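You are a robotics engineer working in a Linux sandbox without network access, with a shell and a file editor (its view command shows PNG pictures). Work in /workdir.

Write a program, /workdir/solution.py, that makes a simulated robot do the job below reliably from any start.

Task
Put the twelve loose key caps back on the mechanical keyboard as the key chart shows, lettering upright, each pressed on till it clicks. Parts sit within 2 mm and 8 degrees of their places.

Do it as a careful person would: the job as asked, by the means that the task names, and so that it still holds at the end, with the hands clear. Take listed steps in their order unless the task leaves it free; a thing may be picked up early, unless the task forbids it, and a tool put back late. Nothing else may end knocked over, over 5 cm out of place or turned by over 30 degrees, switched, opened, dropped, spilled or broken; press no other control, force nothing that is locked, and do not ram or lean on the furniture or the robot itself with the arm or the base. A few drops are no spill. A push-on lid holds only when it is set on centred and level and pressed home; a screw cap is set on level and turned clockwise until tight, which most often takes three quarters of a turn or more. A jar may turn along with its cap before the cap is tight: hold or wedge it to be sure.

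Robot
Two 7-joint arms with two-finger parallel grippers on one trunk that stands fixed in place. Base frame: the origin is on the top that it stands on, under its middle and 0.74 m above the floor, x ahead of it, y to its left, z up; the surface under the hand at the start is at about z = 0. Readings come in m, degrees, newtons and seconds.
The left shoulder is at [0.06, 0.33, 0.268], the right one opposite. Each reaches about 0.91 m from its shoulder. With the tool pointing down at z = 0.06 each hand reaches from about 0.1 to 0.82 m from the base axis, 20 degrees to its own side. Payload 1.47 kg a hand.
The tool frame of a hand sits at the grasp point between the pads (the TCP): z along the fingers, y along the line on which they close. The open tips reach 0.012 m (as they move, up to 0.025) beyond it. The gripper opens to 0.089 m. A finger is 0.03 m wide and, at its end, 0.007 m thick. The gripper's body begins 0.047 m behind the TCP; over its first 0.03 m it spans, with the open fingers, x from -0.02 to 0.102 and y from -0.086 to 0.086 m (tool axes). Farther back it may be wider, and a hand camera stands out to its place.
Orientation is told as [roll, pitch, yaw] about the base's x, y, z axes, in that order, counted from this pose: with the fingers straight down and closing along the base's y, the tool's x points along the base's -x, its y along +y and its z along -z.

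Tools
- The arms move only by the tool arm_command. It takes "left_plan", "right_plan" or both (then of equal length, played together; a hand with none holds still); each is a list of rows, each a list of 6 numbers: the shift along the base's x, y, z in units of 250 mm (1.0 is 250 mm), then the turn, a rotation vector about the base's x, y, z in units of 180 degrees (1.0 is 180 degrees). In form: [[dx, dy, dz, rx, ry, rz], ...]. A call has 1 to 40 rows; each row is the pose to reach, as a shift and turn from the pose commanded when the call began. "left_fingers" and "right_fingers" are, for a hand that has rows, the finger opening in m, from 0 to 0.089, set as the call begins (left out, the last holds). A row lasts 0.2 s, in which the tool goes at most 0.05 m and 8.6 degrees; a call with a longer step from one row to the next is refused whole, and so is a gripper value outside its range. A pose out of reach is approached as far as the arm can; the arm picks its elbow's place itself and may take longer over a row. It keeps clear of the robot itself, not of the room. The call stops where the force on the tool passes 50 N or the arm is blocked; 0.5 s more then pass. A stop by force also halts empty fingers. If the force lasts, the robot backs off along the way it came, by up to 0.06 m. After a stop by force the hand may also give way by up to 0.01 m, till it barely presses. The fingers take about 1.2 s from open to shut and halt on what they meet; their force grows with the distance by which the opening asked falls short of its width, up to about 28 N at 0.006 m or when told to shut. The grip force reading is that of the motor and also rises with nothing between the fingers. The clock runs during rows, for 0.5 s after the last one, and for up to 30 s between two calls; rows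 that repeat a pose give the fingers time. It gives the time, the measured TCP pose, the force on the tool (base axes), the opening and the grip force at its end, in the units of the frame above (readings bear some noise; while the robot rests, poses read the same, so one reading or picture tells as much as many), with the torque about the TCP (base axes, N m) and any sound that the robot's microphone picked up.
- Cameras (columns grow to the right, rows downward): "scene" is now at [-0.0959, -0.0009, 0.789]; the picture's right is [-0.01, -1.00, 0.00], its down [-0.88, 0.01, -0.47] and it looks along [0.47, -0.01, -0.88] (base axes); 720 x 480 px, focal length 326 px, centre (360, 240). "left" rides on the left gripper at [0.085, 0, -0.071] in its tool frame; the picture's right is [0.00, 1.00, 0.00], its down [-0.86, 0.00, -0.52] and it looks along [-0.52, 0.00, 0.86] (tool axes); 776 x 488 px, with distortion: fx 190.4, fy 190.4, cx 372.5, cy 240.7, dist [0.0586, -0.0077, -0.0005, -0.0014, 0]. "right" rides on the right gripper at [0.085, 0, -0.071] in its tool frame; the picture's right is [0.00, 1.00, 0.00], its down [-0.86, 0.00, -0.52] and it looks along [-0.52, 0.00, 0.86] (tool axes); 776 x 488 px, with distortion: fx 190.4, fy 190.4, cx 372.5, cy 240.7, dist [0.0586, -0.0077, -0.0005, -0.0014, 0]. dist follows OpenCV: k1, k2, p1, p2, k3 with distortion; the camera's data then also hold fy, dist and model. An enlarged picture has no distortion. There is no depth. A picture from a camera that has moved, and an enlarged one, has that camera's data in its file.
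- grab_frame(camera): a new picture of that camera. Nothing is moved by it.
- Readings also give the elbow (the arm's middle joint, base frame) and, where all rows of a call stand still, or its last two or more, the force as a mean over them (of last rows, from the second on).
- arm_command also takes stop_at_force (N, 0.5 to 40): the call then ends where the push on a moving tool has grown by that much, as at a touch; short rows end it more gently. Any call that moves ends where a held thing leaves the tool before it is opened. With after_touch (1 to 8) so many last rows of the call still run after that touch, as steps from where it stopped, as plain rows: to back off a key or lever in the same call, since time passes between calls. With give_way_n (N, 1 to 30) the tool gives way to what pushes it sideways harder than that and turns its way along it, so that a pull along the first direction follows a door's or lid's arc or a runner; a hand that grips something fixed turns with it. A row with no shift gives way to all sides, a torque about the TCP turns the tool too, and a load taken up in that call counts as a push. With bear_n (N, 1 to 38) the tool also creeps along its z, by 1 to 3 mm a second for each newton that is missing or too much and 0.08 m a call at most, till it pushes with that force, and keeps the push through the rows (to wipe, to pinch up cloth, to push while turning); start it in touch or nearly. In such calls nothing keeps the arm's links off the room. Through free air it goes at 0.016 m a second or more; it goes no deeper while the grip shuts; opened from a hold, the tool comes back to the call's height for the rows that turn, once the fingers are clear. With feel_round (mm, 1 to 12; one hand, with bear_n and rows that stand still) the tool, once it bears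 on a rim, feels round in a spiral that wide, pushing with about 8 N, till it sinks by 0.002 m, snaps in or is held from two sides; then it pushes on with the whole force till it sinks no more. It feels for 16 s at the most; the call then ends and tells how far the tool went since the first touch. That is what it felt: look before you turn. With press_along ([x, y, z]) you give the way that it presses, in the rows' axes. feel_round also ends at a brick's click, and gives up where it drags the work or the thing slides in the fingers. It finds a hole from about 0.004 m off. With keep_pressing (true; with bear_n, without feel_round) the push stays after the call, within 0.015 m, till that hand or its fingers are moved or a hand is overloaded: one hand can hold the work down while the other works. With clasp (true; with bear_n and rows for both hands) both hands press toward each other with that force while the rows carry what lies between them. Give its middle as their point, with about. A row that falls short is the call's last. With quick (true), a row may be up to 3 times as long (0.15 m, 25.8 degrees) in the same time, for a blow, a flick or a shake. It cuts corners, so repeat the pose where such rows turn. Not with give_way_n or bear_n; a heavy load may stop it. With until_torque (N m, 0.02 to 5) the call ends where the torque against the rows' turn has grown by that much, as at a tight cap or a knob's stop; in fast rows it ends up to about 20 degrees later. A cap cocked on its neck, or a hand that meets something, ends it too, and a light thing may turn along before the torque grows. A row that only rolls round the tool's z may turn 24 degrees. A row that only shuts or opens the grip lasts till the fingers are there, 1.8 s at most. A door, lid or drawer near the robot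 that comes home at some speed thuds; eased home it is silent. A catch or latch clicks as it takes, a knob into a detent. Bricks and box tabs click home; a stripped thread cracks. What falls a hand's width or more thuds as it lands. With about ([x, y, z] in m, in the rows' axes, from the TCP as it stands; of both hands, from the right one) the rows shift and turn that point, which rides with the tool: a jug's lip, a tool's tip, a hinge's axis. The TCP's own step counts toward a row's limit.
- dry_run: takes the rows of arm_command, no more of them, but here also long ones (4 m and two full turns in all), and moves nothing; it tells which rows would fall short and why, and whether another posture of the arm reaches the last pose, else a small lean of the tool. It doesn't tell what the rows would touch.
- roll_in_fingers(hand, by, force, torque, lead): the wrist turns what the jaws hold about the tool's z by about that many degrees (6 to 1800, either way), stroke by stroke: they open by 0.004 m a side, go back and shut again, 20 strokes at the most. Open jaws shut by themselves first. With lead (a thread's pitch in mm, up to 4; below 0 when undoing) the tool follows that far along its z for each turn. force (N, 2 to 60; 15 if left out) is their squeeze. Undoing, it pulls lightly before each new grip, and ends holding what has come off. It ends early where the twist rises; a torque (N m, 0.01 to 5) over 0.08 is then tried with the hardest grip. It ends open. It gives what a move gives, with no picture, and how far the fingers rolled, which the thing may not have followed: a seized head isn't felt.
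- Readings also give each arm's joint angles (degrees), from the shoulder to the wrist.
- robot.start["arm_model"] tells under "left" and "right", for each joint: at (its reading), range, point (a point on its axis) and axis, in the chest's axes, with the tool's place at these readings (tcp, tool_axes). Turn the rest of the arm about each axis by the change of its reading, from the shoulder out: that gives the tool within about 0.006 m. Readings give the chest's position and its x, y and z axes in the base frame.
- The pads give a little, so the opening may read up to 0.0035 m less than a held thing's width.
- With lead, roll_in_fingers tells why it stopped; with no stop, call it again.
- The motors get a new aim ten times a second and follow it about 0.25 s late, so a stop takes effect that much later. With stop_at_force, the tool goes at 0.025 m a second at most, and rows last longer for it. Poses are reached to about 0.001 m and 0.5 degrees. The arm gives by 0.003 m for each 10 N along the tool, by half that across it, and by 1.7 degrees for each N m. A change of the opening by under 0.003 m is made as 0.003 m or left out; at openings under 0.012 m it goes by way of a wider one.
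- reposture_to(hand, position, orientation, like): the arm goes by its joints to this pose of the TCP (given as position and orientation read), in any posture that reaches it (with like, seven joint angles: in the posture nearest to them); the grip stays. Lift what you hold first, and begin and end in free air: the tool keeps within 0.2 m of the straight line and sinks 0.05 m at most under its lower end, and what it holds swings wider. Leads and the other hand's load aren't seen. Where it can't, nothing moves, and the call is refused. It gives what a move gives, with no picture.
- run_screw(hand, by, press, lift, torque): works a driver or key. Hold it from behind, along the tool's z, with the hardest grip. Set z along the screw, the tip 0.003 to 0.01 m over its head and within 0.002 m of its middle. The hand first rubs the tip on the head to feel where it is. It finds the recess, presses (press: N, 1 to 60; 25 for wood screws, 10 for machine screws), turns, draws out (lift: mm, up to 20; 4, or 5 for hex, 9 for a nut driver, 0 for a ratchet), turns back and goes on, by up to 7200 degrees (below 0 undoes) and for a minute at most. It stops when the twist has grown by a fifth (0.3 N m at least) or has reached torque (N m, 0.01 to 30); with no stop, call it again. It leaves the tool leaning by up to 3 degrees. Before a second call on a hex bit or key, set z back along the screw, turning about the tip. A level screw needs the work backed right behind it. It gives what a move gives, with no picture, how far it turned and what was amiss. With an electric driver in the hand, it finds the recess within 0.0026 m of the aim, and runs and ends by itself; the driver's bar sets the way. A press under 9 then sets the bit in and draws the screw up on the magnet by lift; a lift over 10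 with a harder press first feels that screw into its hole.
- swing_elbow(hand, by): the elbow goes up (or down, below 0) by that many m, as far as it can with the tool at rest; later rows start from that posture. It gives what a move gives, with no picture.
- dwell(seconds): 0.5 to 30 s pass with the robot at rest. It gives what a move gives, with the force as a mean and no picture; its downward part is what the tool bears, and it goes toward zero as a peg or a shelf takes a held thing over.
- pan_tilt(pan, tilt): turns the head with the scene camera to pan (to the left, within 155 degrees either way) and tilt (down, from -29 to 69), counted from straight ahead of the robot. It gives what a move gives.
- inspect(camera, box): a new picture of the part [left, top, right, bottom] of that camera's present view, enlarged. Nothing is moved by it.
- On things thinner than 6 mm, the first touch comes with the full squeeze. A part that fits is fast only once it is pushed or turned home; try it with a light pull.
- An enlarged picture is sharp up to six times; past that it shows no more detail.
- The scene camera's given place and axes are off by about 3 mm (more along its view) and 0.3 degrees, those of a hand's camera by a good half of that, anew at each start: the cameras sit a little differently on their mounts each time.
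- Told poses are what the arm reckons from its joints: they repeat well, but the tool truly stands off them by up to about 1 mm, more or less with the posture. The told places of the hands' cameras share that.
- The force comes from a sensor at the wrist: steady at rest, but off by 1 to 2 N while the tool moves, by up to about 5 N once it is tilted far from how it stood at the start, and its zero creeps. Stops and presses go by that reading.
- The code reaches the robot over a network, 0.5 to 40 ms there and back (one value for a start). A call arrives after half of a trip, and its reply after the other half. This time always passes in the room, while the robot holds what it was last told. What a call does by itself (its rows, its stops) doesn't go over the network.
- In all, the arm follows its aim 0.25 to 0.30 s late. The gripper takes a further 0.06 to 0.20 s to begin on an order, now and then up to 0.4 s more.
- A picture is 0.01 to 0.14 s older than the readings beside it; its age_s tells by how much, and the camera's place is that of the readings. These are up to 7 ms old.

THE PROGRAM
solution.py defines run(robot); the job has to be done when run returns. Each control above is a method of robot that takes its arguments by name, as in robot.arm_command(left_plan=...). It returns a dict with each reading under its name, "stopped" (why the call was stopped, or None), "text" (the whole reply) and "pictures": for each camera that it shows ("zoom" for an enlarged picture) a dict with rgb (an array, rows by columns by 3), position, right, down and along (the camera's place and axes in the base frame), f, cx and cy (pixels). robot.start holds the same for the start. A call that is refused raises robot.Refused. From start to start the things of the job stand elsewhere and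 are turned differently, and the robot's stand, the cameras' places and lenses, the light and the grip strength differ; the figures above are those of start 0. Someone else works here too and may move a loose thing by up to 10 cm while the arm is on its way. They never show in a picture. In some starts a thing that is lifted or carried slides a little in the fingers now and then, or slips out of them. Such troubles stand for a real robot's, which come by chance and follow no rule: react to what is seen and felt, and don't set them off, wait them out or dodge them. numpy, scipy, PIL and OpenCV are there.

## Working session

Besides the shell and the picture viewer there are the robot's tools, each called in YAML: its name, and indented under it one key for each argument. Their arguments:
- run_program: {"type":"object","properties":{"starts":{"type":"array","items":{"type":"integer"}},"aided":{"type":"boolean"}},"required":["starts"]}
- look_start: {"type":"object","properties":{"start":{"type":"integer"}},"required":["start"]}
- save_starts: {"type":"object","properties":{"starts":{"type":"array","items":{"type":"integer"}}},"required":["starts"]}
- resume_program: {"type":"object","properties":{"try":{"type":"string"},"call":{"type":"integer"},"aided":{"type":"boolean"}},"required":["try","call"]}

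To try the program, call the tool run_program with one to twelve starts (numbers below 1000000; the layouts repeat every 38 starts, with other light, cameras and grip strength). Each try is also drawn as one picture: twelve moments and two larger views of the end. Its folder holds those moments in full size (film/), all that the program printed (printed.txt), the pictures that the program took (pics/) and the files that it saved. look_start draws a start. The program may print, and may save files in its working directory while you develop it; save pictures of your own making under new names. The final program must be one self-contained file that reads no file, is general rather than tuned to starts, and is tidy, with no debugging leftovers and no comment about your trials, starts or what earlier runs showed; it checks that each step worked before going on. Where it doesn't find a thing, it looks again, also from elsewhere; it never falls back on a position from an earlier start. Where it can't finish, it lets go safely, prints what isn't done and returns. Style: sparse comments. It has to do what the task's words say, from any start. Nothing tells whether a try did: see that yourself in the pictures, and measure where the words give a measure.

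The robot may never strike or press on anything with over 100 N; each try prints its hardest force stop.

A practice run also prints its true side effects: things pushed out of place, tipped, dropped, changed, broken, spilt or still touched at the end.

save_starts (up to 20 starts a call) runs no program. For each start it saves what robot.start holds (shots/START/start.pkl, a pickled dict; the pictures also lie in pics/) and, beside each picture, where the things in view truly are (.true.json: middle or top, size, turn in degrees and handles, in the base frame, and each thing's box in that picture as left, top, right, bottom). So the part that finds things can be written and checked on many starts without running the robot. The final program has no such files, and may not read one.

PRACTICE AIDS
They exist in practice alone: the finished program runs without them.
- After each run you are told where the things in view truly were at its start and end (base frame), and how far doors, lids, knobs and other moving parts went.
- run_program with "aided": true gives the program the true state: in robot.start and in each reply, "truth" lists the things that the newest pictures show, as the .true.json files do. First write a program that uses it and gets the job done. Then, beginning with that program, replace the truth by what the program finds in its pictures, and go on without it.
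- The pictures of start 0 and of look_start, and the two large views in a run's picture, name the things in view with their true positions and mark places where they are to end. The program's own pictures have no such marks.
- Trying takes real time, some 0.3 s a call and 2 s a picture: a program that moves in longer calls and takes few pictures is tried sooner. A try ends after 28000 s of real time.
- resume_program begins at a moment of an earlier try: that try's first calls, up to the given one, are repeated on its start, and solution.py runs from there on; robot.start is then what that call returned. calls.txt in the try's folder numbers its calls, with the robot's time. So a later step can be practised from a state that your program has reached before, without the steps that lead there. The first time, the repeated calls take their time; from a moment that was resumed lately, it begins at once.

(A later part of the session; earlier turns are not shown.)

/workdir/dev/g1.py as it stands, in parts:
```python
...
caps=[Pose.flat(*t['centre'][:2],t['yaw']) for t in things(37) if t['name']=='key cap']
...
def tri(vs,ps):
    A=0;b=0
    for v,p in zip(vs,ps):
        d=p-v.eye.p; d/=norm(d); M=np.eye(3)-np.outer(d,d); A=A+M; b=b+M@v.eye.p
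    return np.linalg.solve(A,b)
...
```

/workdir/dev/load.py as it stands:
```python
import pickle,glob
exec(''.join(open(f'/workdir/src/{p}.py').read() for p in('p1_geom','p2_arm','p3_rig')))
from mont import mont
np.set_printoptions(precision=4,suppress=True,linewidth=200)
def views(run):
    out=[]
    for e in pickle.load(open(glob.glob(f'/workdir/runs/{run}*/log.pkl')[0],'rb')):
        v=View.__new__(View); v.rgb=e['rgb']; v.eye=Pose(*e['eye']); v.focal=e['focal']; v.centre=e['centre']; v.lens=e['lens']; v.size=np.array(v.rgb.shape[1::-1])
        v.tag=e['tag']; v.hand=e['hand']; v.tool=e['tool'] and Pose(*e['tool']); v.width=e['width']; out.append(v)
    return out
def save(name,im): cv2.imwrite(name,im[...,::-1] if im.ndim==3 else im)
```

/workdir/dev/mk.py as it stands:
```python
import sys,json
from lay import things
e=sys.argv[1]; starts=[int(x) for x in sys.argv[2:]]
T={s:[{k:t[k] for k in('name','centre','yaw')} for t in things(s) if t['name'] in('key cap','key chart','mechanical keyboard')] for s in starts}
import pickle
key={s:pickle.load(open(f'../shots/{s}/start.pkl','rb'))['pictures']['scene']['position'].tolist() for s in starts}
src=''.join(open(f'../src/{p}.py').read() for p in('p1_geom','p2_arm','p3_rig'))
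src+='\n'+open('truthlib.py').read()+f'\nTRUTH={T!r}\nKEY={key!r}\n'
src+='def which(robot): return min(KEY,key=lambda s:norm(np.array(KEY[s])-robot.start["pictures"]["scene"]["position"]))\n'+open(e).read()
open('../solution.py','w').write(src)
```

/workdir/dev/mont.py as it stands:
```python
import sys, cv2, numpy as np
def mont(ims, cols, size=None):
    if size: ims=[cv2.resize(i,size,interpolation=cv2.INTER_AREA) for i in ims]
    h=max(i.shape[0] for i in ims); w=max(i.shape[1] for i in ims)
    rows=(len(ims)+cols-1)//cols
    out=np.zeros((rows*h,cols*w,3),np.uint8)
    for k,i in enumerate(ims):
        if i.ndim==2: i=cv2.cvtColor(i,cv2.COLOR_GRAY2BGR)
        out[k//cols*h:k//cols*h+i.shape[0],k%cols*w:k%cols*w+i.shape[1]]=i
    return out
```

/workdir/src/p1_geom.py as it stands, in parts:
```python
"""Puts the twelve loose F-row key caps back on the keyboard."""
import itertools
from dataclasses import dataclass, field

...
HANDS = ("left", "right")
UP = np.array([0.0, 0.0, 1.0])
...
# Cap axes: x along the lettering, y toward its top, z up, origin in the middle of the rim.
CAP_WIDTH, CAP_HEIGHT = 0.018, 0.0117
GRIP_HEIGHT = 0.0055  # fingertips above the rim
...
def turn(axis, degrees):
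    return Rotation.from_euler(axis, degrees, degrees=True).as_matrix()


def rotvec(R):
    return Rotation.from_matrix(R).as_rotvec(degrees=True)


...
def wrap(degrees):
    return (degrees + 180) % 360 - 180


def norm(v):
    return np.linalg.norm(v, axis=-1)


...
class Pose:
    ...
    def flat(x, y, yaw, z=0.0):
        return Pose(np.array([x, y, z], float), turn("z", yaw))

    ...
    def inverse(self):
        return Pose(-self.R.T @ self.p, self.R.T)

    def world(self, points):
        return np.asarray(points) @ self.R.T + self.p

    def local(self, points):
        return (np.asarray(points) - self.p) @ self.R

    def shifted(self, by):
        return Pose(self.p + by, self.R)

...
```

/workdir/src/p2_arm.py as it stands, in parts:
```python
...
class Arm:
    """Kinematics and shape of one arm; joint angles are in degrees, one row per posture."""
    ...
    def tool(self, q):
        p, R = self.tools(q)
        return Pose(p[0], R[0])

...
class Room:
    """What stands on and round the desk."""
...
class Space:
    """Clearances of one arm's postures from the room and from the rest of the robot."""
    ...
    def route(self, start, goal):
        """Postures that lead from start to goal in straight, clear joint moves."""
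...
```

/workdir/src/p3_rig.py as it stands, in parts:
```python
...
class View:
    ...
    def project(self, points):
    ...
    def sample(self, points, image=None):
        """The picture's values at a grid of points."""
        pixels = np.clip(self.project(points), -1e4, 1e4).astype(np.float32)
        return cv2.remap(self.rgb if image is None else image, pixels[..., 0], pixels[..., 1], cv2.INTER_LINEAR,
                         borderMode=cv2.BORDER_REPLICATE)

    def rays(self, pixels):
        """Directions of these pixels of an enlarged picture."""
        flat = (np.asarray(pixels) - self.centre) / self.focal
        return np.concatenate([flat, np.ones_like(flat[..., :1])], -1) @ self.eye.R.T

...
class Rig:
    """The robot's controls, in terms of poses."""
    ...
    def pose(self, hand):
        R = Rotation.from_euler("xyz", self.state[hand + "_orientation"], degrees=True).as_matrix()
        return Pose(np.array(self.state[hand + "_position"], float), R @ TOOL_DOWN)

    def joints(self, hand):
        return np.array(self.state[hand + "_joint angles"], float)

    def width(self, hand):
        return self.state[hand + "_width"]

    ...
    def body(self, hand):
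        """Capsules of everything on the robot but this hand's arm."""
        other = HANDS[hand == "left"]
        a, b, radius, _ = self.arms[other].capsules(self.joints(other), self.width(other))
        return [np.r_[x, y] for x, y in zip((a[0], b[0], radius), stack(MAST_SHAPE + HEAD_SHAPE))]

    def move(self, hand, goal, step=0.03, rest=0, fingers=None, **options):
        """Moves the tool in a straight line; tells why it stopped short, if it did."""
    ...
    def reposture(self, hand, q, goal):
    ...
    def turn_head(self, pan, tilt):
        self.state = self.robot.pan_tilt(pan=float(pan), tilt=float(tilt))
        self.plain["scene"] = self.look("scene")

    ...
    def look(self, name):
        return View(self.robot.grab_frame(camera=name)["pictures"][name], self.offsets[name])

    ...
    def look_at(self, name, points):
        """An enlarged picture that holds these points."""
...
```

```bash
cd /workdir; cat > src/p4_legend.py <<'EOF'


# ---------------------------------------------------------------- reading the caps

# Outlines of the bold sans lettering, in hundredths of the type size.
GLYPHS = {
    "F": "57,69 7,69 7,0 21,0 21,25 56,25 56,36 21,36 21,58 57,58",
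    "0": "25,70 18,68 13,65 8,58 4,43 4,26 7,13 13,4 23,-1 33,-1 43,4 49,14 52,29 52,42 49,56 45,63 40,67 35,69"
         " / 27,59 31,58 35,55 38,44 37,22 35,13 30,10 26,10 22,13 19,20 18,27 19,51 22,56",
    "1": "24,69 7,58 7,47 24,57 24,10 7,10 7,0 53,0 53,10 37,10 37,69",
    "2": "13,67 6,60 4,50 17,49 21,57 27,59 32,58 35,54 35,48 30,40 15,26 6,16 3,10 3,0 51,0 51,11 19,11 24,18"
         " 43,35 47,40 50,49 48,60 42,67 32,70 21,70",
    "3": "19,69 12,66 7,61 4,51 17,50 21,57 26,59 31,58 35,55 36,50 35,44 30,41 20,40 20,30 35,27 38,22 37,15"
         " 34,12 28,10 21,12 16,20 2,19 7,7 15,1 25,-1 38,0 48,6 52,15 52,22 49,28 45,32 38,35 44,38 48,43 50,48"
         " 49,58 46,64 38,69 28,70",
    "4": "31,69 2,25 2,14 33,14 33,0 46,0 46,14 55,14 55,24 46,24 46,69 / 33,55 33,24 13,24",
    "5": "7,69 4,31 17,31 24,35 30,35 36,31 38,22 35,14 29,10 22,11 18,14 16,19 3,18 5,10 10,4 18,0 29,-1 39,1"
         " 46,6 51,13 53,24 51,33 45,41 38,45 26,46 18,42 19,58 48,58 48,69",
    "6": "24,70 15,66 7,56 4,44 4,25 7,12 13,4 20,0 33,-1 43,3 49,9 52,19 51,32 45,41 36,45 25,44 17,39 18,48"
         " 21,55 27,59 33,58 37,52 50,54 46,63 40,68 34,70"
         " / 26,34 34,32 38,25 38,19 36,14 33,11 29,10 22,13 18,21 19,29 22,33",
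    "7": "4,69 4,58 38,58 22,32 15,11 14,0 28,0 32,22 40,39 51,58 51,69",
    "8": "20,69 10,64 5,56 5,49 10,39 15,36 9,32 5,27 3,21 3,13 7,6 15,1 23,-1 38,0 46,5 51,13 52,21 51,26 48,31"
         " 40,36 48,43 50,48 50,55 47,63 39,68 31,70 / 24,30 32,30 37,26 37,15 32,9 24,9 18,13 17,23 19,28"
         " / 26,60 32,59 36,54 36,45 34,42 29,40 22,42 19,47 20,56 22,59",
    "9": "30,70 19,69 11,65 7,60 4,50 4,42 6,35 9,30 13,26 19,24 27,24 38,29 36,17 30,10 23,10 17,17 5,15 6,10"
         " 11,4 15,1 22,-1 35,0 42,5 49,14 52,28 51,46 47,59 40,67"
         " / 26,59 31,58 34,56 37,47 36,38 28,34 22,36 19,39 18,45 19,54 23,58",
}
INK_CELL, INK_SIZE = 0.00005, 401
TOP = UP * CAP_HEIGHT


def grid(xs, ys, z=0.0):
    x, y = np.meshgrid(xs, ys)
    return np.dstack([x, y, np.full_like(x, z)])


def span(half, step):
    return np.arange(-round(half / step), round(half / step) + 1) * step


def standardise(values):
    values = values - values.mean(-1, keepdims=True)
    return values / (norm(values)[..., None] + 1e-6)


@functools.cache
def ink_map(number, blur):
    outlines, advance = [], 0
    for letter in f"F{number}":
        for outline in GLYPHS[letter].split("/"):
            outlines.append(np.array([point.split(",") for point in outline.split()], float) + [advance, 0])
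        advance += 61.1 if letter == "F" else 55.6
    heights = np.concatenate(outlines)[:, 1]
    scale = min(0.00687 / np.ptp(heights), 0.0119 / advance)
    middle = [advance / 2, (heights.max() + heights.min()) / 2]
    fine = [(((outline - middle) * scale + [0, 0.00067]) / INK_CELL + INK_SIZE / 2) * 4 - 0.5 for outline in outlines]
    image = cv2.fillPoly(np.zeros((INK_SIZE * 4,) * 2, np.float32), [np.rint(x).astype(np.int32) for x in fine], 1)
    image = cv2.resize(image, (INK_SIZE,) * 2, interpolation=cv2.INTER_AREA)
    return cv2.GaussianBlur(image, (0, 0), blur / INK_CELL)


def ink_at(number, blur, points):
    cells = np.moveaxis(points[..., 1::-1], -1, 0) / INK_CELL + INK_SIZE // 2
    return ndimage.map_coordinates(ink_map(number, round(blur, 4)), cells, order=1)


@functools.cache
def legend_bank():
    """Every legend at every turn, on a disc of half-millimetre cells."""
    points = grid(span(0.0065, 0.0005), span(0.0065, 0.0005))
    disc, yaws = norm(points) < 0.0066, np.arange(0, 360, 10)
    bank = [[-ink_at(number, 0.0004, points[disc] @ turn("z", yaw)) for yaw in yaws] for number in NUMBERS]
    return disc, yaws, standardise(np.array(bank, np.float32))


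@dataclass
class Reading:
    number: int
    pose: Pose
    score: float
    lead: float = 0.0


def fit_legend(view, pose, number, slack=(3, 3, 0, 0, 0, 10)):
    """Moves the cap, within its slack (mm and degrees, own axes), till its legend lies on the picture's."""
    grain = view.grain(pose.world(TOP))
    step = max(0.00015, 0.6 * grain)
    points = grid(span(0.0062, step), span(0.005, step) + 0.0006)
    ink = standardise(ink_at(number, max(0.0001, 0.8 * grain), points).ravel())
    points = points.reshape(-1, 3)
    free = np.diag(np.array(slack, float))[np.nonzero(slack)]

    def moved(x):
        by = x @ free
        return pose * Pose(TOP + by[:3] / 1000, Rotation.from_rotvec(by[3:], degrees=True).as_matrix())

    def misfit(x):
        return np.r_[standardise(view.shade(moved(x).world(points))) + ink, 0.01 * x]

    fit = least_squares(misfit, np.zeros(len(free)), method="lm", xtol=1e-3, ftol=1e-3, max_nfev=20 * len(free),
                        jac=lambda x: np.array([(misfit(x + d) - misfit(x - d)) / 0.04
                                                for d in 0.02 * np.eye(len(x))]).T)
    return Reading(number, moved(fit.x) * Pose(-TOP, np.eye(3)), 1 - (fit.fun[:len(ink)] ** 2).sum() / 2)


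def read_cap(view, guess, reach=0.005):
    """The legend that shows best in the plane of the guessed cap's top, within reach of its middle."""
    disc, yaws, bank = legend_bank()
    steps = span(reach + 0.0065, 0.0005)
    fine = (steps[:, None] + span(0.00017, 0.00017)).ravel()
    patch = cv2.resize(view.sample(guess.world(grid(fine, fine, CAP_HEIGHT)), view.gray), (len(steps),) * 2,
                       interpolation=cv2.INTER_AREA)
    windows = np.lib.stride_tricks.sliding_window_view(patch, disc.shape)[:, :, disc]
    contrast = windows.std(-1) / (windows.mean(-1) + 1)
    scores = np.tensordot(bank, standardise(windows), (2, 2)) * np.minimum(contrast / 0.08, 1)
    best = scores.reshape(len(NUMBERS), -1).max(1)
    readings = []
    for n in np.argsort(-best)[:4]:
        if best[n] > max(0.5, best.max() - 0.12):
            k, row, column = np.unravel_index(scores[n].argmax(), scores[n].shape)
            x, y = steps[np.array([column, row]) + len(disc) // 2]
            readings.append(fit_legend(view, guess * Pose.flat(x, y, yaws[k]), NUMBERS[n]))
    readings.sort(key=lambda reading: -reading.score)
    if not readings or readings[0].score < 0.72:
        return None
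    readings[0].lead = readings[0].score - readings[1].score if len(readings) > 1 else 0.1
    return readings[0]
EOF
python3 - <<'EOF'
import re
p='/workdir/src/p1_geom.py'; s=open(p).read()
s=s.replace("import itertools\n","import functools\nimport itertools\n").replace("CAP_WIDTH, CAP_HEIGHT = 0.018, 0.0117","NUMBERS = range(1, 13)\nCAP_WIDTH, CAP_HEIGHT = 0.0181, 0.0116")
open(p,'w').write(s)
p='/workdir/src/p3_rig.py'; s=open(p).read()
s=s.replace("""    def rays(self, pixels):""","""    @functools.cached_property
    def gray(self):
        return self.rgb.mean(2, dtype=np.float32)

    def shade(self, points):
        pixels = np.moveaxis(self.project(points)[..., ::-1], -1, 0)
        return ndimage.map_coordinates(self.gray, pixels, float, order=1, mode="nearest")

    def grain(self, points):
        \"\"\"The width of a pixel at these points.\"\"\"
        return self.eye.local(points)[..., 2] / self.focal[0]

    def rays(self, pixels):""")
open(p,'w').write(s)
p='/workdir/dev/load.py'; s=open(p).read()
s=s.replace("('p1_geom','p2_arm','p3_rig')","sorted(x[13:-3] for x in glob.glob('/workdir/src/p?_*.py'))")
open(p,'w').write(s)
EOF
cd dev; cat > g4.py <<'EOF'
exec(open('g1.py').read().split("for i in range(12):")[0])
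import time
for i in range(12):
    vs=[v for v in V if v.tag in(('top',i),('pre',i))]
    zl=tri(vs,[ink(u,caps[i]) for u in vs])[2]; z0=zl-.0116
    t=time.time(); r=[read_cap(v,caps[i].shifted(UP*z0),.008) for v in vs]; t=time.time()-t
    v=vs[1]; f=fit_legend(v,r[1].pose,i+1,(5,5,3,10,10,5)); d=r[1].pose.inverse()*f.pose
    print(i+1,[(x.number,round(x.score,3),round(x.lead,3),round(wrap(x.pose.yaw-caps[i].yaw),1)) for x in r],((r[1].pose.p-r[0].pose.p)*1e3).round(2),round(t,2),'| 6dof',round(f.score,3),((f.pose.p-r[1].pose.p)@v.tool.R*1e3).round(2),(rotvec(f.pose.R@r[1].pose.R.T)@v.tool.R).round(1))
EOF
python3 g4.py
```

```text
Traceback (most recent call last):
  File "/workdir/dev/g4.py", line 1, in <module>
    exec(open('g1.py').read().split("for i in range(12):")[0])
    ~~~~^^^^^^^^^^^^^^^^^^^^^^^^^^^^^^^^^^^^^^^^^^^^^^^^^^^^^^
  File "<string>", line 1, in <module>
  File "<string>", line 2
    exec(''.join(open(f'/workdir/src/{p}.py').read() for p insorted(x[13:-3] for x in glob.glob('/workdir/src/p?_*.py'))))
                                                           ^^^^^^^^
SyntaxError: 'in' expected after for-loop variables
```

```bash
cd /workdir/dev; sed -i 's/p insorted/p in sorted/' load.py; python3 g4.py
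```

```text
1 [(1, np.float64(0.99), np.float64(0.229), np.float64(0.4)), (1, np.float64(0.982), 0.1, np.float64(0.4))] [-0.18  0.02  0.  ] 0.19 | 6dof 0.983 [ 0.2  -0.02 -0.03] [0.1 0.9 0.2]
2 [(2, np.float64(0.987), np.float64(0.126), np.float64(-0.6)), (2, np.float64(0.977), np.float64(0.13), np.float64(-0.3))] [-0.23  0.21  0.  ] 0.26 | 6dof 0.978 [-0.02 -0.    0.13] [0.  0.4 0. ]
3 [(3, np.float64(0.988), np.float64(0.074), np.float64(0.0)), (3, np.float64(0.988), np.float64(0.073), np.float64(-0.2))] [0.37 0.23 0.  ] 0.32 | 6dof 0.988 [0.02 0.03 0.03] [-0.2  0.2 -0.1]
4 [(4, np.float64(0.988), 0.1, np.float64(0.7)), (4, np.float64(0.988), 0.1, np.float64(0.5))] [-0.25  0.14 -0.  ] 0.09 | 6dof 0.99 [ 0.1  -0.02  0.14] [0.1 1.1 0.3]
5 [(5, np.float64(0.984), np.float64(0.086), np.float64(-0.4)), (5, np.float64(0.984), np.float64(0.084), np.float64(-0.3))] [-0.01 -0.01  0.  ] 0.39 | 6dof 0.985 [ 0.08  0.09 -0.03] [-0.5  0.3 -0.1]
6 [(6, np.float64(0.987), np.float64(0.074), np.float64(-0.3)), (6, np.float64(0.988), np.float64(0.078), np.float64(-0.3))] [ 0.09 -0.1   0.  ] 0.22 | 6dof 0.988 [-0.18  0.12  0.15] [-0.6 -0.4 -0.1]
7 [(7, np.float64(0.988), 0.1, np.float64(0.3)), (7, np.float64(0.986), 0.1, np.float64(0.3))] [0.08 0.06 0.  ] 0.09 | 6dof 0.988 [ 0.18  0.07 -0.12] [-0.3  0.5  0. ]
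8 [(8, np.float64(0.985), np.float64(0.075), np.float64(-0.3)), (8, np.float64(0.971), np.float64(0.073), np.float64(-0.2))] [-0.05 -0.02  0.  ] 0.26 | 6dof 0.976 [-0.44 -0.1  -0.02] [ 0.5 -2.2  0.1]
9 [(9, np.float64(0.985), np.float64(0.097), np.float64(0.2)), (9, np.float64(0.978), np.float64(0.101), np.float64(0.5))] [ 0.17 -0.23  0.  ] 0.32 | 6dof 0.979 [ 0.51  0.02 -0.44] [-0.1  1.1  0.1]
10 [(10, np.float64(0.982), np.float64(0.141), np.float64(0.3)), (10, np.float64(0.981), np.float64(0.147), np.float64(0.4))] [ 0.22 -0.41  0.  ] 0.12 | 6dof 0.983 [ 0.33  0.05 -0.24] [-0.3  0.8  0. ]
11 [(11, np.float64(0.981), np.float64(0.125), np.float64(-0.4)), (11, np.float64(0.988), np.float64(0.125), np.float64(-0.5))] [-0.2   0.07  0.  ] 0.13 | 6dof 0.988 [ 0.01 -0.   -0.02] [ 0. -0. -0.]
12 [(12, np.float64(0.975), np.float64(0.124), np.float64(-0.5)), (12, np.float64(0.981), np.float64(0.131), np.float64(-0.5))] [-0.21 -0.46 -0.  ] 0.19 | 6dof 0.987 [-0.43 -0.01  0.3 ] [ 0.  -1.1 -0.2]
```

```bash
cd /workdir/dev; cat > c1.py <<'EOF'
exec(open('load.py').read())
ims=[];rows=[]
for s in range(38):
    st=pickle.load(open(f'../shots/{s}/start.pkl','rb')); row=[]
    for c in('scene','left','right'):
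        im=cv2.GaussianBlur(st['pictures'][c]['rgb'].astype(np.float32),(0,0),1)+4
        b=np.log(im[...,2]/im[...,0]); g=im.mean(2)
        d=b[(b>0.3)&(g>40)]; n=b[(b<0.25)&(g>90)]
        row.append('%.2f/%.2f..%.2f n%.2f L%d'%(np.median(d),*np.percentile(d,[5,95]),np.median(n),np.median(g[(b>0.3)&(g>40)])))
        if s%5==2 and c!='left': ims.append(cv2.applyColorMap(np.clip((b+.3)*200,0,255).astype(np.uint8),cv2.COLORMAP_TURBO)[:480,:720])
    print(s,' | '.join(row))
cv2.imwrite('a.png',mont(ims,4,(480,320)))
EOF
python3 c1.py
```

```text
0 0.41/0.38..0.44 n-0.02 L114 | 0.45/0.40..0.48 n-0.02 L121 | 0.66/0.32..0.70 n0.18 L114
1 0.34/0.31..0.38 n-0.10 L121 | 0.35/0.31..0.38 n-0.10 L116 | 0.34/0.31..0.37 n-0.13 L99
2 0.31/0.30..0.32 n-0.21 L102 | 0.37/0.34..0.40 n-0.10 L115 | 0.38/0.34..0.40 n-0.09 L132
3 0.57/0.34..0.60 n0.07 L114 | 0.48/0.43..0.52 n-0.01 L105 | 0.55/0.50..0.59 n0.08 L109
4 0.47/0.41..0.50 n0.00 L104 | 0.41/0.37..0.43 n-0.05 L113 | 0.39/0.36..0.42 n-0.07 L116
5 0.39/0.36..0.43 n-0.05 L110 | 0.41/0.35..0.44 n-0.05 L123 | 0.31/0.30..0.32 n-0.19 L92
6 0.48/0.43..0.51 n-0.00 L95 | 0.44/0.39..0.48 n-0.03 L128 | 0.45/0.41..0.49 n-0.00 L120
7 0.35/0.32..0.38 n-0.13 L106 | 0.37/0.33..0.40 n-0.10 L96 | 0.33/0.30..0.35 n-0.15 L116
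8 0.46/0.40..0.49 n-0.02 L122 | 0.49/0.44..0.52 n0.02 L132 | 0.48/0.43..0.51 n0.01 L121
9 0.55/0.37..0.59 n0.06 L114 | 0.54/0.47..0.58 n0.07 L145 | 0.55/0.50..0.58 n0.08 L111
10 0.36/0.33..0.39 n-0.11 L112 | 0.43/0.39..0.46 n-0.04 L122 | 0.33/0.31..0.36 n-0.15 L110
11 0.36/0.32..0.39 n-0.11 L90 | 0.45/0.41..0.50 n-0.00 L110 | 0.40/0.36..0.43 n-0.05 L110
12 0.48/0.43..0.51 n0.00 L124 | 0.42/0.38..0.45 n-0.05 L113 | 0.39/0.34..0.41 n-0.08 L126
13 0.42/0.39..0.45 n-0.06 L122 | 0.43/0.38..0.46 n-0.04 L131 | 0.40/0.37..0.43 n-0.06 L118
14 0.47/0.43..0.51 n-0.02 L110 | 0.49/0.44..0.53 n0.01 L112 | 0.51/0.47..0.54 n0.05 L110
15 0.41/0.37..0.43 n-0.06 L99 | 0.47/0.41..0.50 n0.01 L138 | 0.38/0.34..0.42 n-0.09 L113
16 0.31/0.30..0.33 n-0.18 L93 | 0.35/0.31..0.38 n-0.12 L113 | 0.34/0.31..0.37 n-0.12 L93
17 0.48/0.43..0.51 n-0.01 L137 | 0.38/0.34..0.41 n-0.09 L121 | 0.40/0.37..0.43 n-0.07 L111
18 0.38/0.34..0.41 n-0.10 L111 | 0.46/0.42..0.49 n-0.02 L118 | 0.44/0.39..0.47 n-0.03 L114
19 0.50/0.44..0.54 n0.03 L101 | 0.37/0.33..0.41 n-0.08 L124 | 0.43/0.39..0.47 n-0.02 L128
20 0.50/0.46..0.54 n0.02 L103 | 0.48/0.44..0.51 n-0.00 L108 | 0.45/0.41..0.49 n-0.02 L110
21 0.60/0.36..0.64 n0.11 L94 | 0.53/0.48..0.57 n0.06 L127 | 0.46/0.43..0.50 n0.00 L110
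22 0.34/0.31..0.37 n-0.14 L109 | 0.44/0.40..0.47 n-0.02 L118 | 0.42/0.38..0.45 n-0.04 L116
23 0.47/0.42..0.50 n0.01 L115 | 0.50/0.45..0.54 n0.03 L110 | 0.47/0.42..0.51 n0.01 L95
24 0.36/0.33..0.38 n-0.12 L106 | 0.38/0.34..0.41 n-0.11 L102 | 0.40/0.36..0.43 n-0.08 L104
25 0.51/0.43..0.54 n0.03 L122 | 0.50/0.45..0.53 n0.02 L108 | 0.42/0.38..0.44 n-0.07 L93
26 0.32/0.30..0.35 n-0.16 L98 | 0.73/0.30..0.87 n-0.21 L45 | 0.41/0.38..0.45 n-0.06 L100
27 0.39/0.35..0.41 n-0.07 L114 | 0.35/0.32..0.38 n-0.11 L104 | 0.35/0.33..0.38 n-0.10 L110
28 0.50/0.43..0.53 n0.02 L123 | 0.47/0.42..0.51 n-0.00 L125 | 0.48/0.42..0.51 n0.01 L123
29 0.45/0.39..0.48 n-0.03 L96 | 0.45/0.40..0.48 n-0.02 L130 | 0.51/0.48..0.55 n0.07 L128
30 0.42/0.38..0.46 n-0.04 L96 | 0.37/0.32..0.42 n-0.09 L116 | 0.43/0.40..0.48 n-0.01 L125
31 0.52/0.45..0.55 n0.03 L109 | 0.45/0.41..0.49 n-0.02 L138 | 0.44/0.40..0.48 n-0.03 L107
32 0.45/0.41..0.50 n0.00 L117 | 0.43/0.37..0.47 n-0.05 L95 | 0.42/0.36..0.47 n-0.04 L114
33 0.34/0.31..0.37 n-0.12 L127 | 0.31/0.30..0.33 n-0.16 L111 | 0.32/0.30..0.34 n-0.16 L118
34 0.40/0.37..0.43 n-0.06 L107 | 0.38/0.35..0.41 n-0.09 L103 | 0.47/0.45..0.51 n0.02 L103
35 0.47/0.42..0.50 n-0.03 L98 | 0.45/0.41..0.49 n-0.02 L121 | 0.58/0.53..0.63 n0.12 L95
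36 0.35/0.32..0.38 n-0.11 L97 | 0.47/0.43..0.50 n0.01 L162 | 0.42/0.37..0.45 n-0.04 L107
37 0.45/0.40..0.49 n-0.03 L91 | 0.40/0.36..0.44 n-0.07 L109 | 0.42/0.38..0.45 n-0.06 L99
```

View /workdir/dev/a.png

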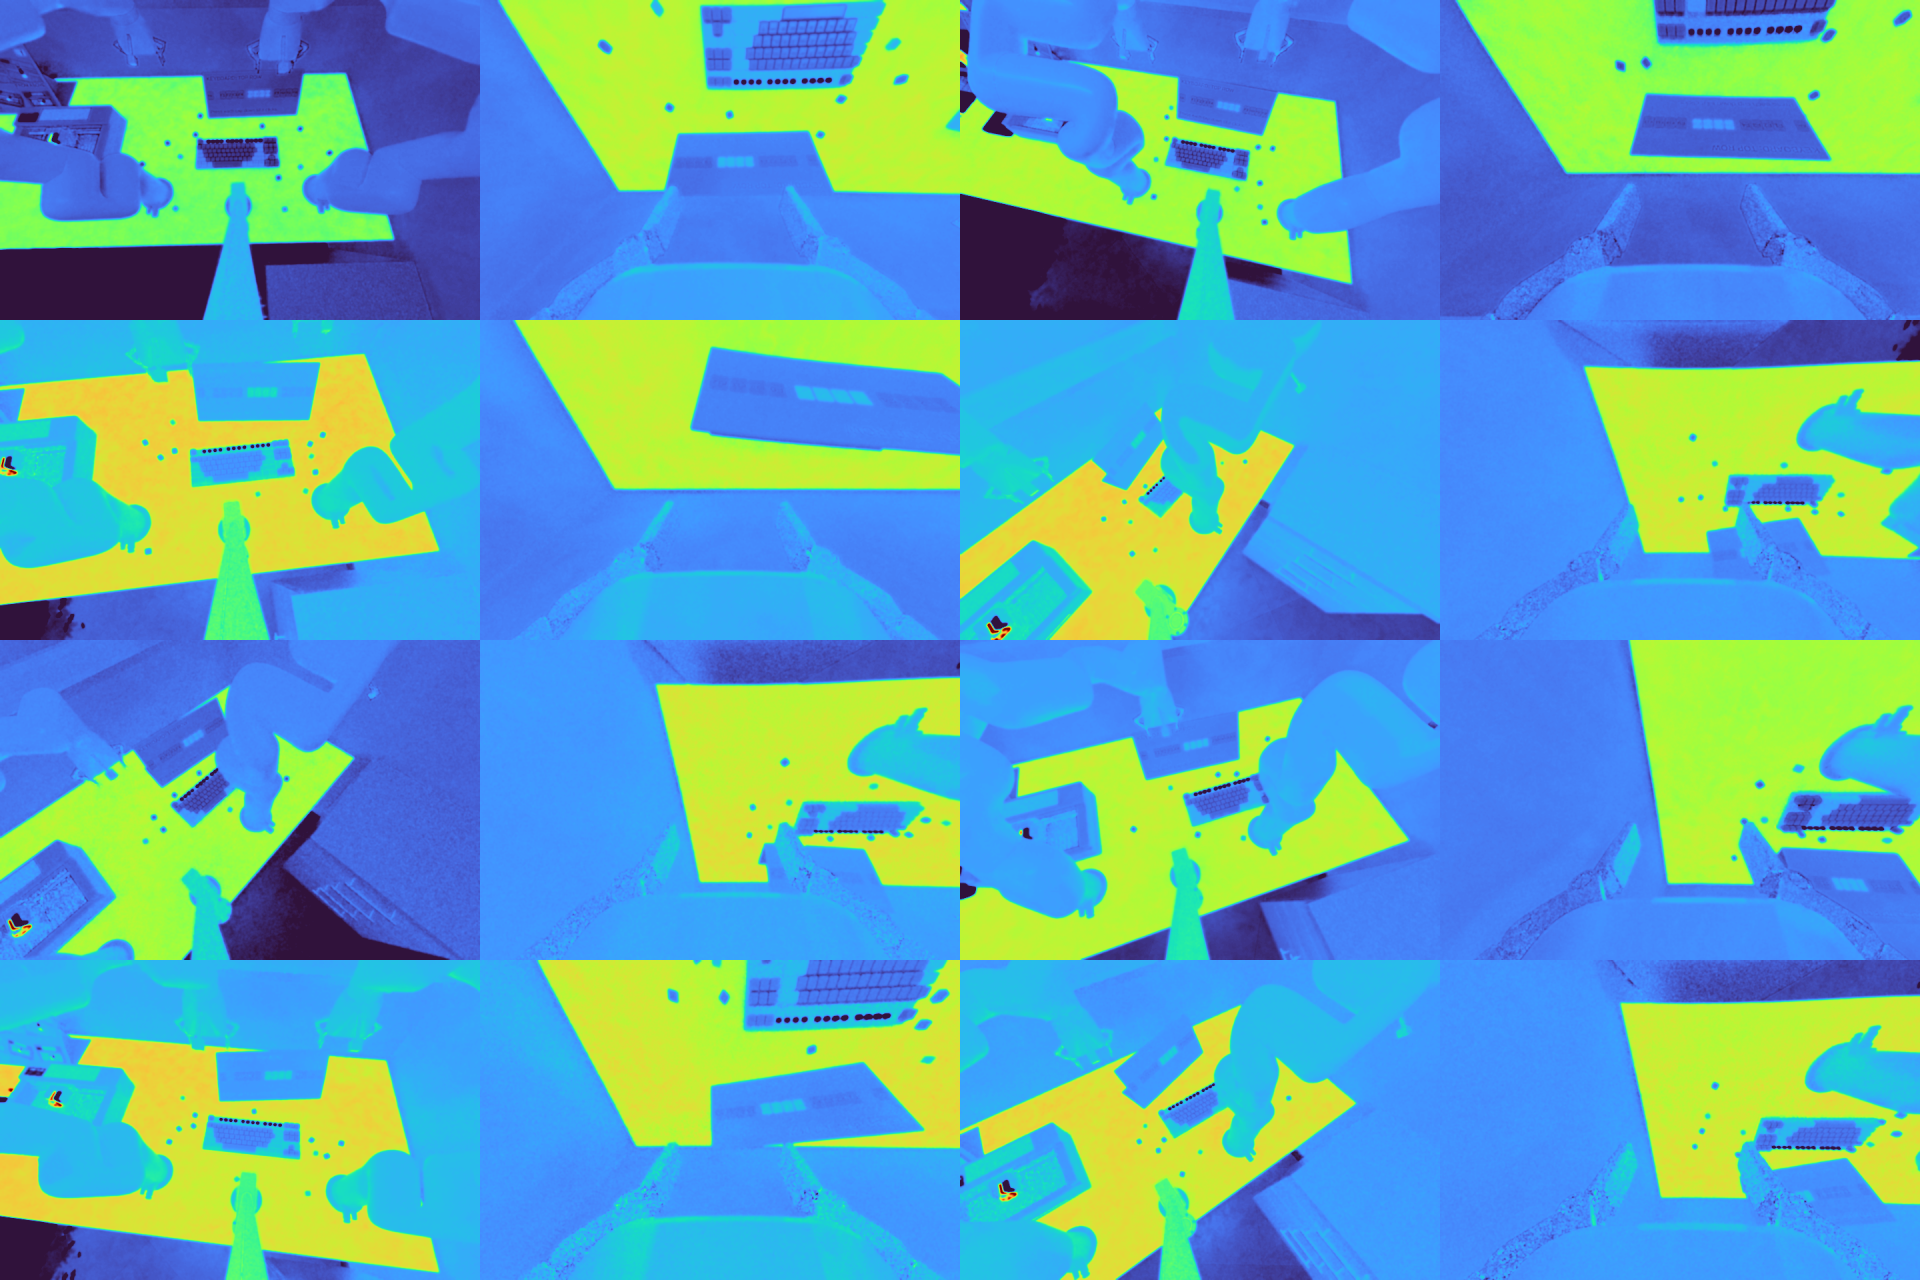

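```bash
cd /workdir/dev; python3 - <<'EOF'
exec(open('load.py').read())
st=pickle.load(open('../shots/0/start.pkl','rb'))
a=Arm(st['arm_model']['right'],np.array(st['chest position'])); print(a.low,a.high)
for q in([0,0,0,60,0,120,0],[0,-20,0,85,0,115,0],[0,-15,0,75,0,120,0],[0,-20,0,75,0,125,0],[0,-25,0,90,0,115,0],[0,-15,0,85,0,110,0]):
    t=a.tool(np.array(q,float)); print(q,t.p,t.R[:,2],t.R[:,0])
EOF
cat > e7.py <<'EOF'
def run(robot):
    rig=Rig(robot); log=[]; room=Room()
    def keep(tag,h,v): log.append(dict(tag=tag,hand=h,rgb=v.rgb,eye=(v.eye.p,v.eye.R),focal=v.focal,centre=v.centre,lens=v.lens,tool=(rig.pose(h).p,rig.pose(h).R) if h in HANDS else None,width=rig.width(h) if h in HANDS else None,state={k:rig.state[k] for k in rig.state if k.startswith(('left_','right_'))}))
    rig.turn_head(0,62); keep('first','scene',rig.plain['scene'])
    for h in HANDS:
        rig.move(h,rig.aim[h].shifted(UP*max(0.01,0.36-rig.aim[h].p[2])),fingers=0.03,rest=4)
    for h in HANDS:
        q=np.array([0,-20,0,75,0,125,0.])*rig.arms[h].sign
        r=Space(rig.arms[h],room,0.03,rig.body(h)).route(rig.joints(h),q)
        for n in r: rig.reposture(h,n,rig.arms[h].tool(n))
        print(h,len(r),rig.joints(h))
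    for c in('scene',)+HANDS: keep('survey',c,rig.look(c))
    for h in HANDS: keep('tips',h,rig.look_at(h,rig.pose(h).world([0.015,0,0.025])))
    pickle.dump(log,open('log.pkl','wb'))
    print('T',[(t['name'][:5],t['centre'],t['yaw']) for t in []])
EOF
sed -i "s/('p1_geom','p2_arm','p3_rig')/sorted(x[7:-3] for x in __import__('glob').glob('..\/src\/p?_*.py'))/; s/for p insorted/for p in sorted/" mk.py; python3 mk.py e7.py 0
```

```text
[-175. -116. -175.   -3. -175.  -95. -175.] [175. 118. 175. 181. 175. 178. 175.]
[0, 0, 0, 60, 0, 120, 0] [ 0.4463 -0.3302  0.5525] [ 0.  0. -1.] [1.     0.0001 0.    ]
[0, -20, 0, 85, 0, 115, 0] [ 0.3627 -0.3303  0.5293] [ 0.  0. -1.] [1.     0.0001 0.    ]
[0, -15, 0, 75, 0, 120, 0] [ 0.3687 -0.3303  0.5561] [ 0.  0. -1.] [1.     0.0001 0.    ]
[0, -20, 0, 75, 0, 125, 0] [ 0.3212 -0.3303  0.5743] [ 0.  0. -1.] [1.     0.0001 0.    ]
[0, -25, 0, 90, 0, 115, 0] [ 0.3374 -0.3303  0.5238] [ 0.      0.0001 -1.    ] [1.     0.0001 0.    ]
[0, -15, 0, 85, 0, 110, 0] [ 0.4062 -0.3302  0.5076] [ 0.      0.0001 -1.    ] [1.     0.0001 0.    ]
```

run_program:
  starts: [0,3,21]
  aided: true

```text
start 0: the program ran to its end; ended at 12 s after 11 calls; force stops 0; side effects: none; picture: runs/013_start0/film.png
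truly, at the start (base frame, m): key cap middle [0.181, 0.348, 0.006], turned -142.0 degrees; key cap middle [0.151, 0.257, 0.006], turned -92.0 degrees; key cap middle [0.126, -0.268, 0.006], turned 178.0 degrees; key cap middle [0.033, -0.155, 0.006], turned -111.0 degrees; key cap middle [0.052, -0.219, 0.006], turned 22.0 degrees; key cap middle [0.29, 0.37, 0.006], turned 106.0 degrees; key cap middle [0.124, -0.208, 0.006], turned 115.0 degrees; key cap middle [0.002, 0.161, 0.006], turned -6.0 degrees; key cap middle [-0.054, 0.267, 0.006], turned -69.0 degrees; key cap middle [0.224, 0.314, 0.006], turned 15.0 degrees; key cap middle [0.284, -0.261, 0.006], turned 7.0 degrees; key cap middle [0.287, 0.03, 0.006], turned -62.0 degrees; key chart middle [0.432, 0.037, 0.089], turned -95.0 degrees; mechanical keyboard middle [0.18, 0.05, 0.018], turned -90.0 degrees; colour ink cartridge middle [0.221, 0.749, 0.11], turned -90.0 degrees; black ink cartridge middle [0.221, 0.776, 0.11], turned -90.0 degrees
truly, at the end (base frame, m): key cap middle [0.181, 0.348, 0.006], turned -142.0 degrees; key cap middle [0.151, 0.257, 0.006], turned -92.0 degrees; key cap middle [0.126, -0.268, 0.006], turned 178.0 degrees; key cap middle [0.033, -0.155, 0.006], turned -111.0 degrees; key cap middle [0.052, -0.219, 0.006], turned 22.0 degrees; key cap middle [0.29, 0.37, 0.006], turned 106.0 degrees; key cap middle [0.124, -0.208, 0.006], turned 115.0 degrees; key cap middle [0.002, 0.161, 0.006], turned -6.0 degrees; key cap middle [-0.054, 0.267, 0.006], turned -69.0 degrees; key cap middle [0.224, 0.314, 0.006], turned 15.0 degrees; key cap middle [0.284, -0.261, 0.006], turned 7.0 degrees; key cap middle [0.287, 0.03, 0.006], turned -62.0 degrees
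left 1 [ -0.8 -20.3   0.5  75.3   0.1 124.8  -0.3]
right 1 [ -1.7 -20.2   0.9  75.3   0.4 124.7  -0.7]
T []

start 3: the program ran to its end; ended at 12 s after 11 calls; force stops 0; side effects: none; picture: runs/013_start3/film.png
truly, at the start (base frame, m): key cap middle [0.216, -0.11, 0.006], turned -48.0 degrees; key cap middle [0.218, -0.19, 0.006], turned -115.0 degrees; key cap middle [0.264, -0.699, 0.006], turned -2.0 degrees; key cap middle [0.031, -0.588, 0.006], turned -88.0 degrees; key cap middle [0.235, -0.64, 0.006], turned -40.0 degrees; key cap middle [0.402, -0.087, 0.006], turned -104.0 degrees; key cap middle [0.302, -0.638, 0.006], turned -110.0 degrees; key cap middle [0.129, -0.454, 0.006], turned -159.0 degrees; key cap middle [0.025, -0.186, 0.006], turned -25.0 degrees; key cap middle [0.405, -0.285, 0.006], turned -88.0 degrees; key cap middle [0.312, -0.744, 0.006], turned -103.0 degrees; key cap middle [0.381, -0.589, 0.006], turned 153.0 degrees; colour ink cartridge middle [0.321, 0.299, 0.11], turned -90.0 degrees; black ink cartridge middle [0.321, 0.326, 0.11], turned -90.0 degrees; clogged print head middle [0.316, 0.31, 0.095], turned -90.0 degrees; inkjet printer middle [0.34, 0.31, 0.063], turned -90.0 degrees
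truly, at the end (base frame, m): key cap middle [0.216, -0.11, 0.006], turned -48.0 degrees; key cap middle [0.218, -0.19, 0.006], turned -115.0 degrees; key cap middle [0.264, -0.699, 0.006], turned -2.0 degrees; key cap middle [0.031, -0.588, 0.006], turned -88.0 degrees; key cap middle [0.235, -0.64, 0.006], turned -40.0 degrees; key cap middle [0.402, -0.087, 0.006], turned -104.0 degrees; key cap middle [0.302, -0.638, 0.006], turned -110.0 degrees; key cap middle [0.129, -0.454, 0.006], turned -159.0 degrees; key cap middle [0.025, -0.186, 0.006], turned -25.0 degrees; key cap middle [0.405, -0.285, 0.006], turned -88.0 degrees; key cap middle [0.312, -0.744, 0.006], turned -103.0 degrees; key cap middle [0.381, -0.589, 0.006], turned 153.0 degrees
left 1 [  0.5 -20.   -0.2  75.   -0.3 125.    0.1]
right 1 [ -0.3 -20.1   0.2  75.1   0.1 125.   -0.4]
T []

start 21: the program ran to its end; ended at 12 s after 11 calls; force stops 0; side effects: none; picture: runs/013_start21/film.png
truly, at the start (base frame, m): key cap middle [0.195, -0.104, 0.006], turned -123.0 degrees; key cap middle [0.295, -0.089, 0.006], turned -33.0 degrees; key cap middle [0.13, -0.575, 0.006], turned 120.0 degrees; key cap middle [0.117, -0.666, 0.006], turned -83.0 degrees; key cap middle [0.008, -0.432, 0.006], turned 89.0 degrees; key cap middle [0.293, 0.018, 0.006], turned 160.0 degrees; key cap middle [0.195, -0.568, 0.006], turned -38.0 degrees; key cap middle [0.243, -0.063, 0.006], turned 17.0 degrees; key cap middle [0.093, 0.048, 0.006], turned -8.0 degrees; key cap middle [0.341, -0.369, 0.006], turned 7.0 degrees; key cap middle [0.272, -0.653, 0.006], turned -32.0 degrees; key cap middle [0.333, -0.478, 0.006], turned 154.0 degrees; key chart middle [0.5, -0.263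, 0.089], turned -102.0 degrees; colour ink cartridge middle [0.271, 0.349, 0.11], turned -90.0 degrees
truly, at the end (base frame, m): key cap middle [0.195, -0.104, 0.006], turned -123.0 degrees; key cap middle [0.295, -0.089, 0.006], turned -33.0 degrees; key cap middle [0.13, -0.575, 0.006], turned 120.0 degrees; key cap middle [0.117, -0.666, 0.006], turned -83.0 degrees; key cap middle [0.008, -0.432, 0.006], turned 89.0 degrees; key cap middle [0.293, 0.018, 0.006], turned 160.0 degrees; key cap middle [0.195, -0.568, 0.006], turned -38.0 degrees; key cap middle [0.243, -0.063, 0.006], turned 17.0 degrees; key cap middle [0.093, 0.048, 0.006], turned -8.0 degrees; key cap middle [0.341, -0.369, 0.006], turned 7.0 degrees; key cap middle [0.272, -0.653, 0.006], turned -32.0 degrees; key cap middle [0.333, -0.478, 0.006], turned 154.0 degrees
left 1 [  1.8 -20.1  -1.1  75.1  -0.4 124.9   0.7]
right 1 [  0.  -20.    0.1  75.    0.1 125.    0. ]
T []
```

```bash
cd /workdir/dev; python3 - <<'EOF'
exec(open('load.py').read())
ims=[]
for s in(0,3,21):
    V=views(f'013_start{s}'); ims+=[v.rgb for v in V if v.tag=='survey']+[V[-1].rgb]
save('a.png',mont(ims,4,(500,320)))
EOF
ls ../runs/013_start3/pics
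```

```text
000_left.json
000_left.png
000_right.json
000_right.png
000_scene.json
000_scene.png
002_scene.json
002_scene.png
008_scene.json
008_scene.png
009_left.json
009_left.png
010_right.json
010_right.png
011_zoom.json
011_zoom.png
012_zoom.json
012_zoom.png
```

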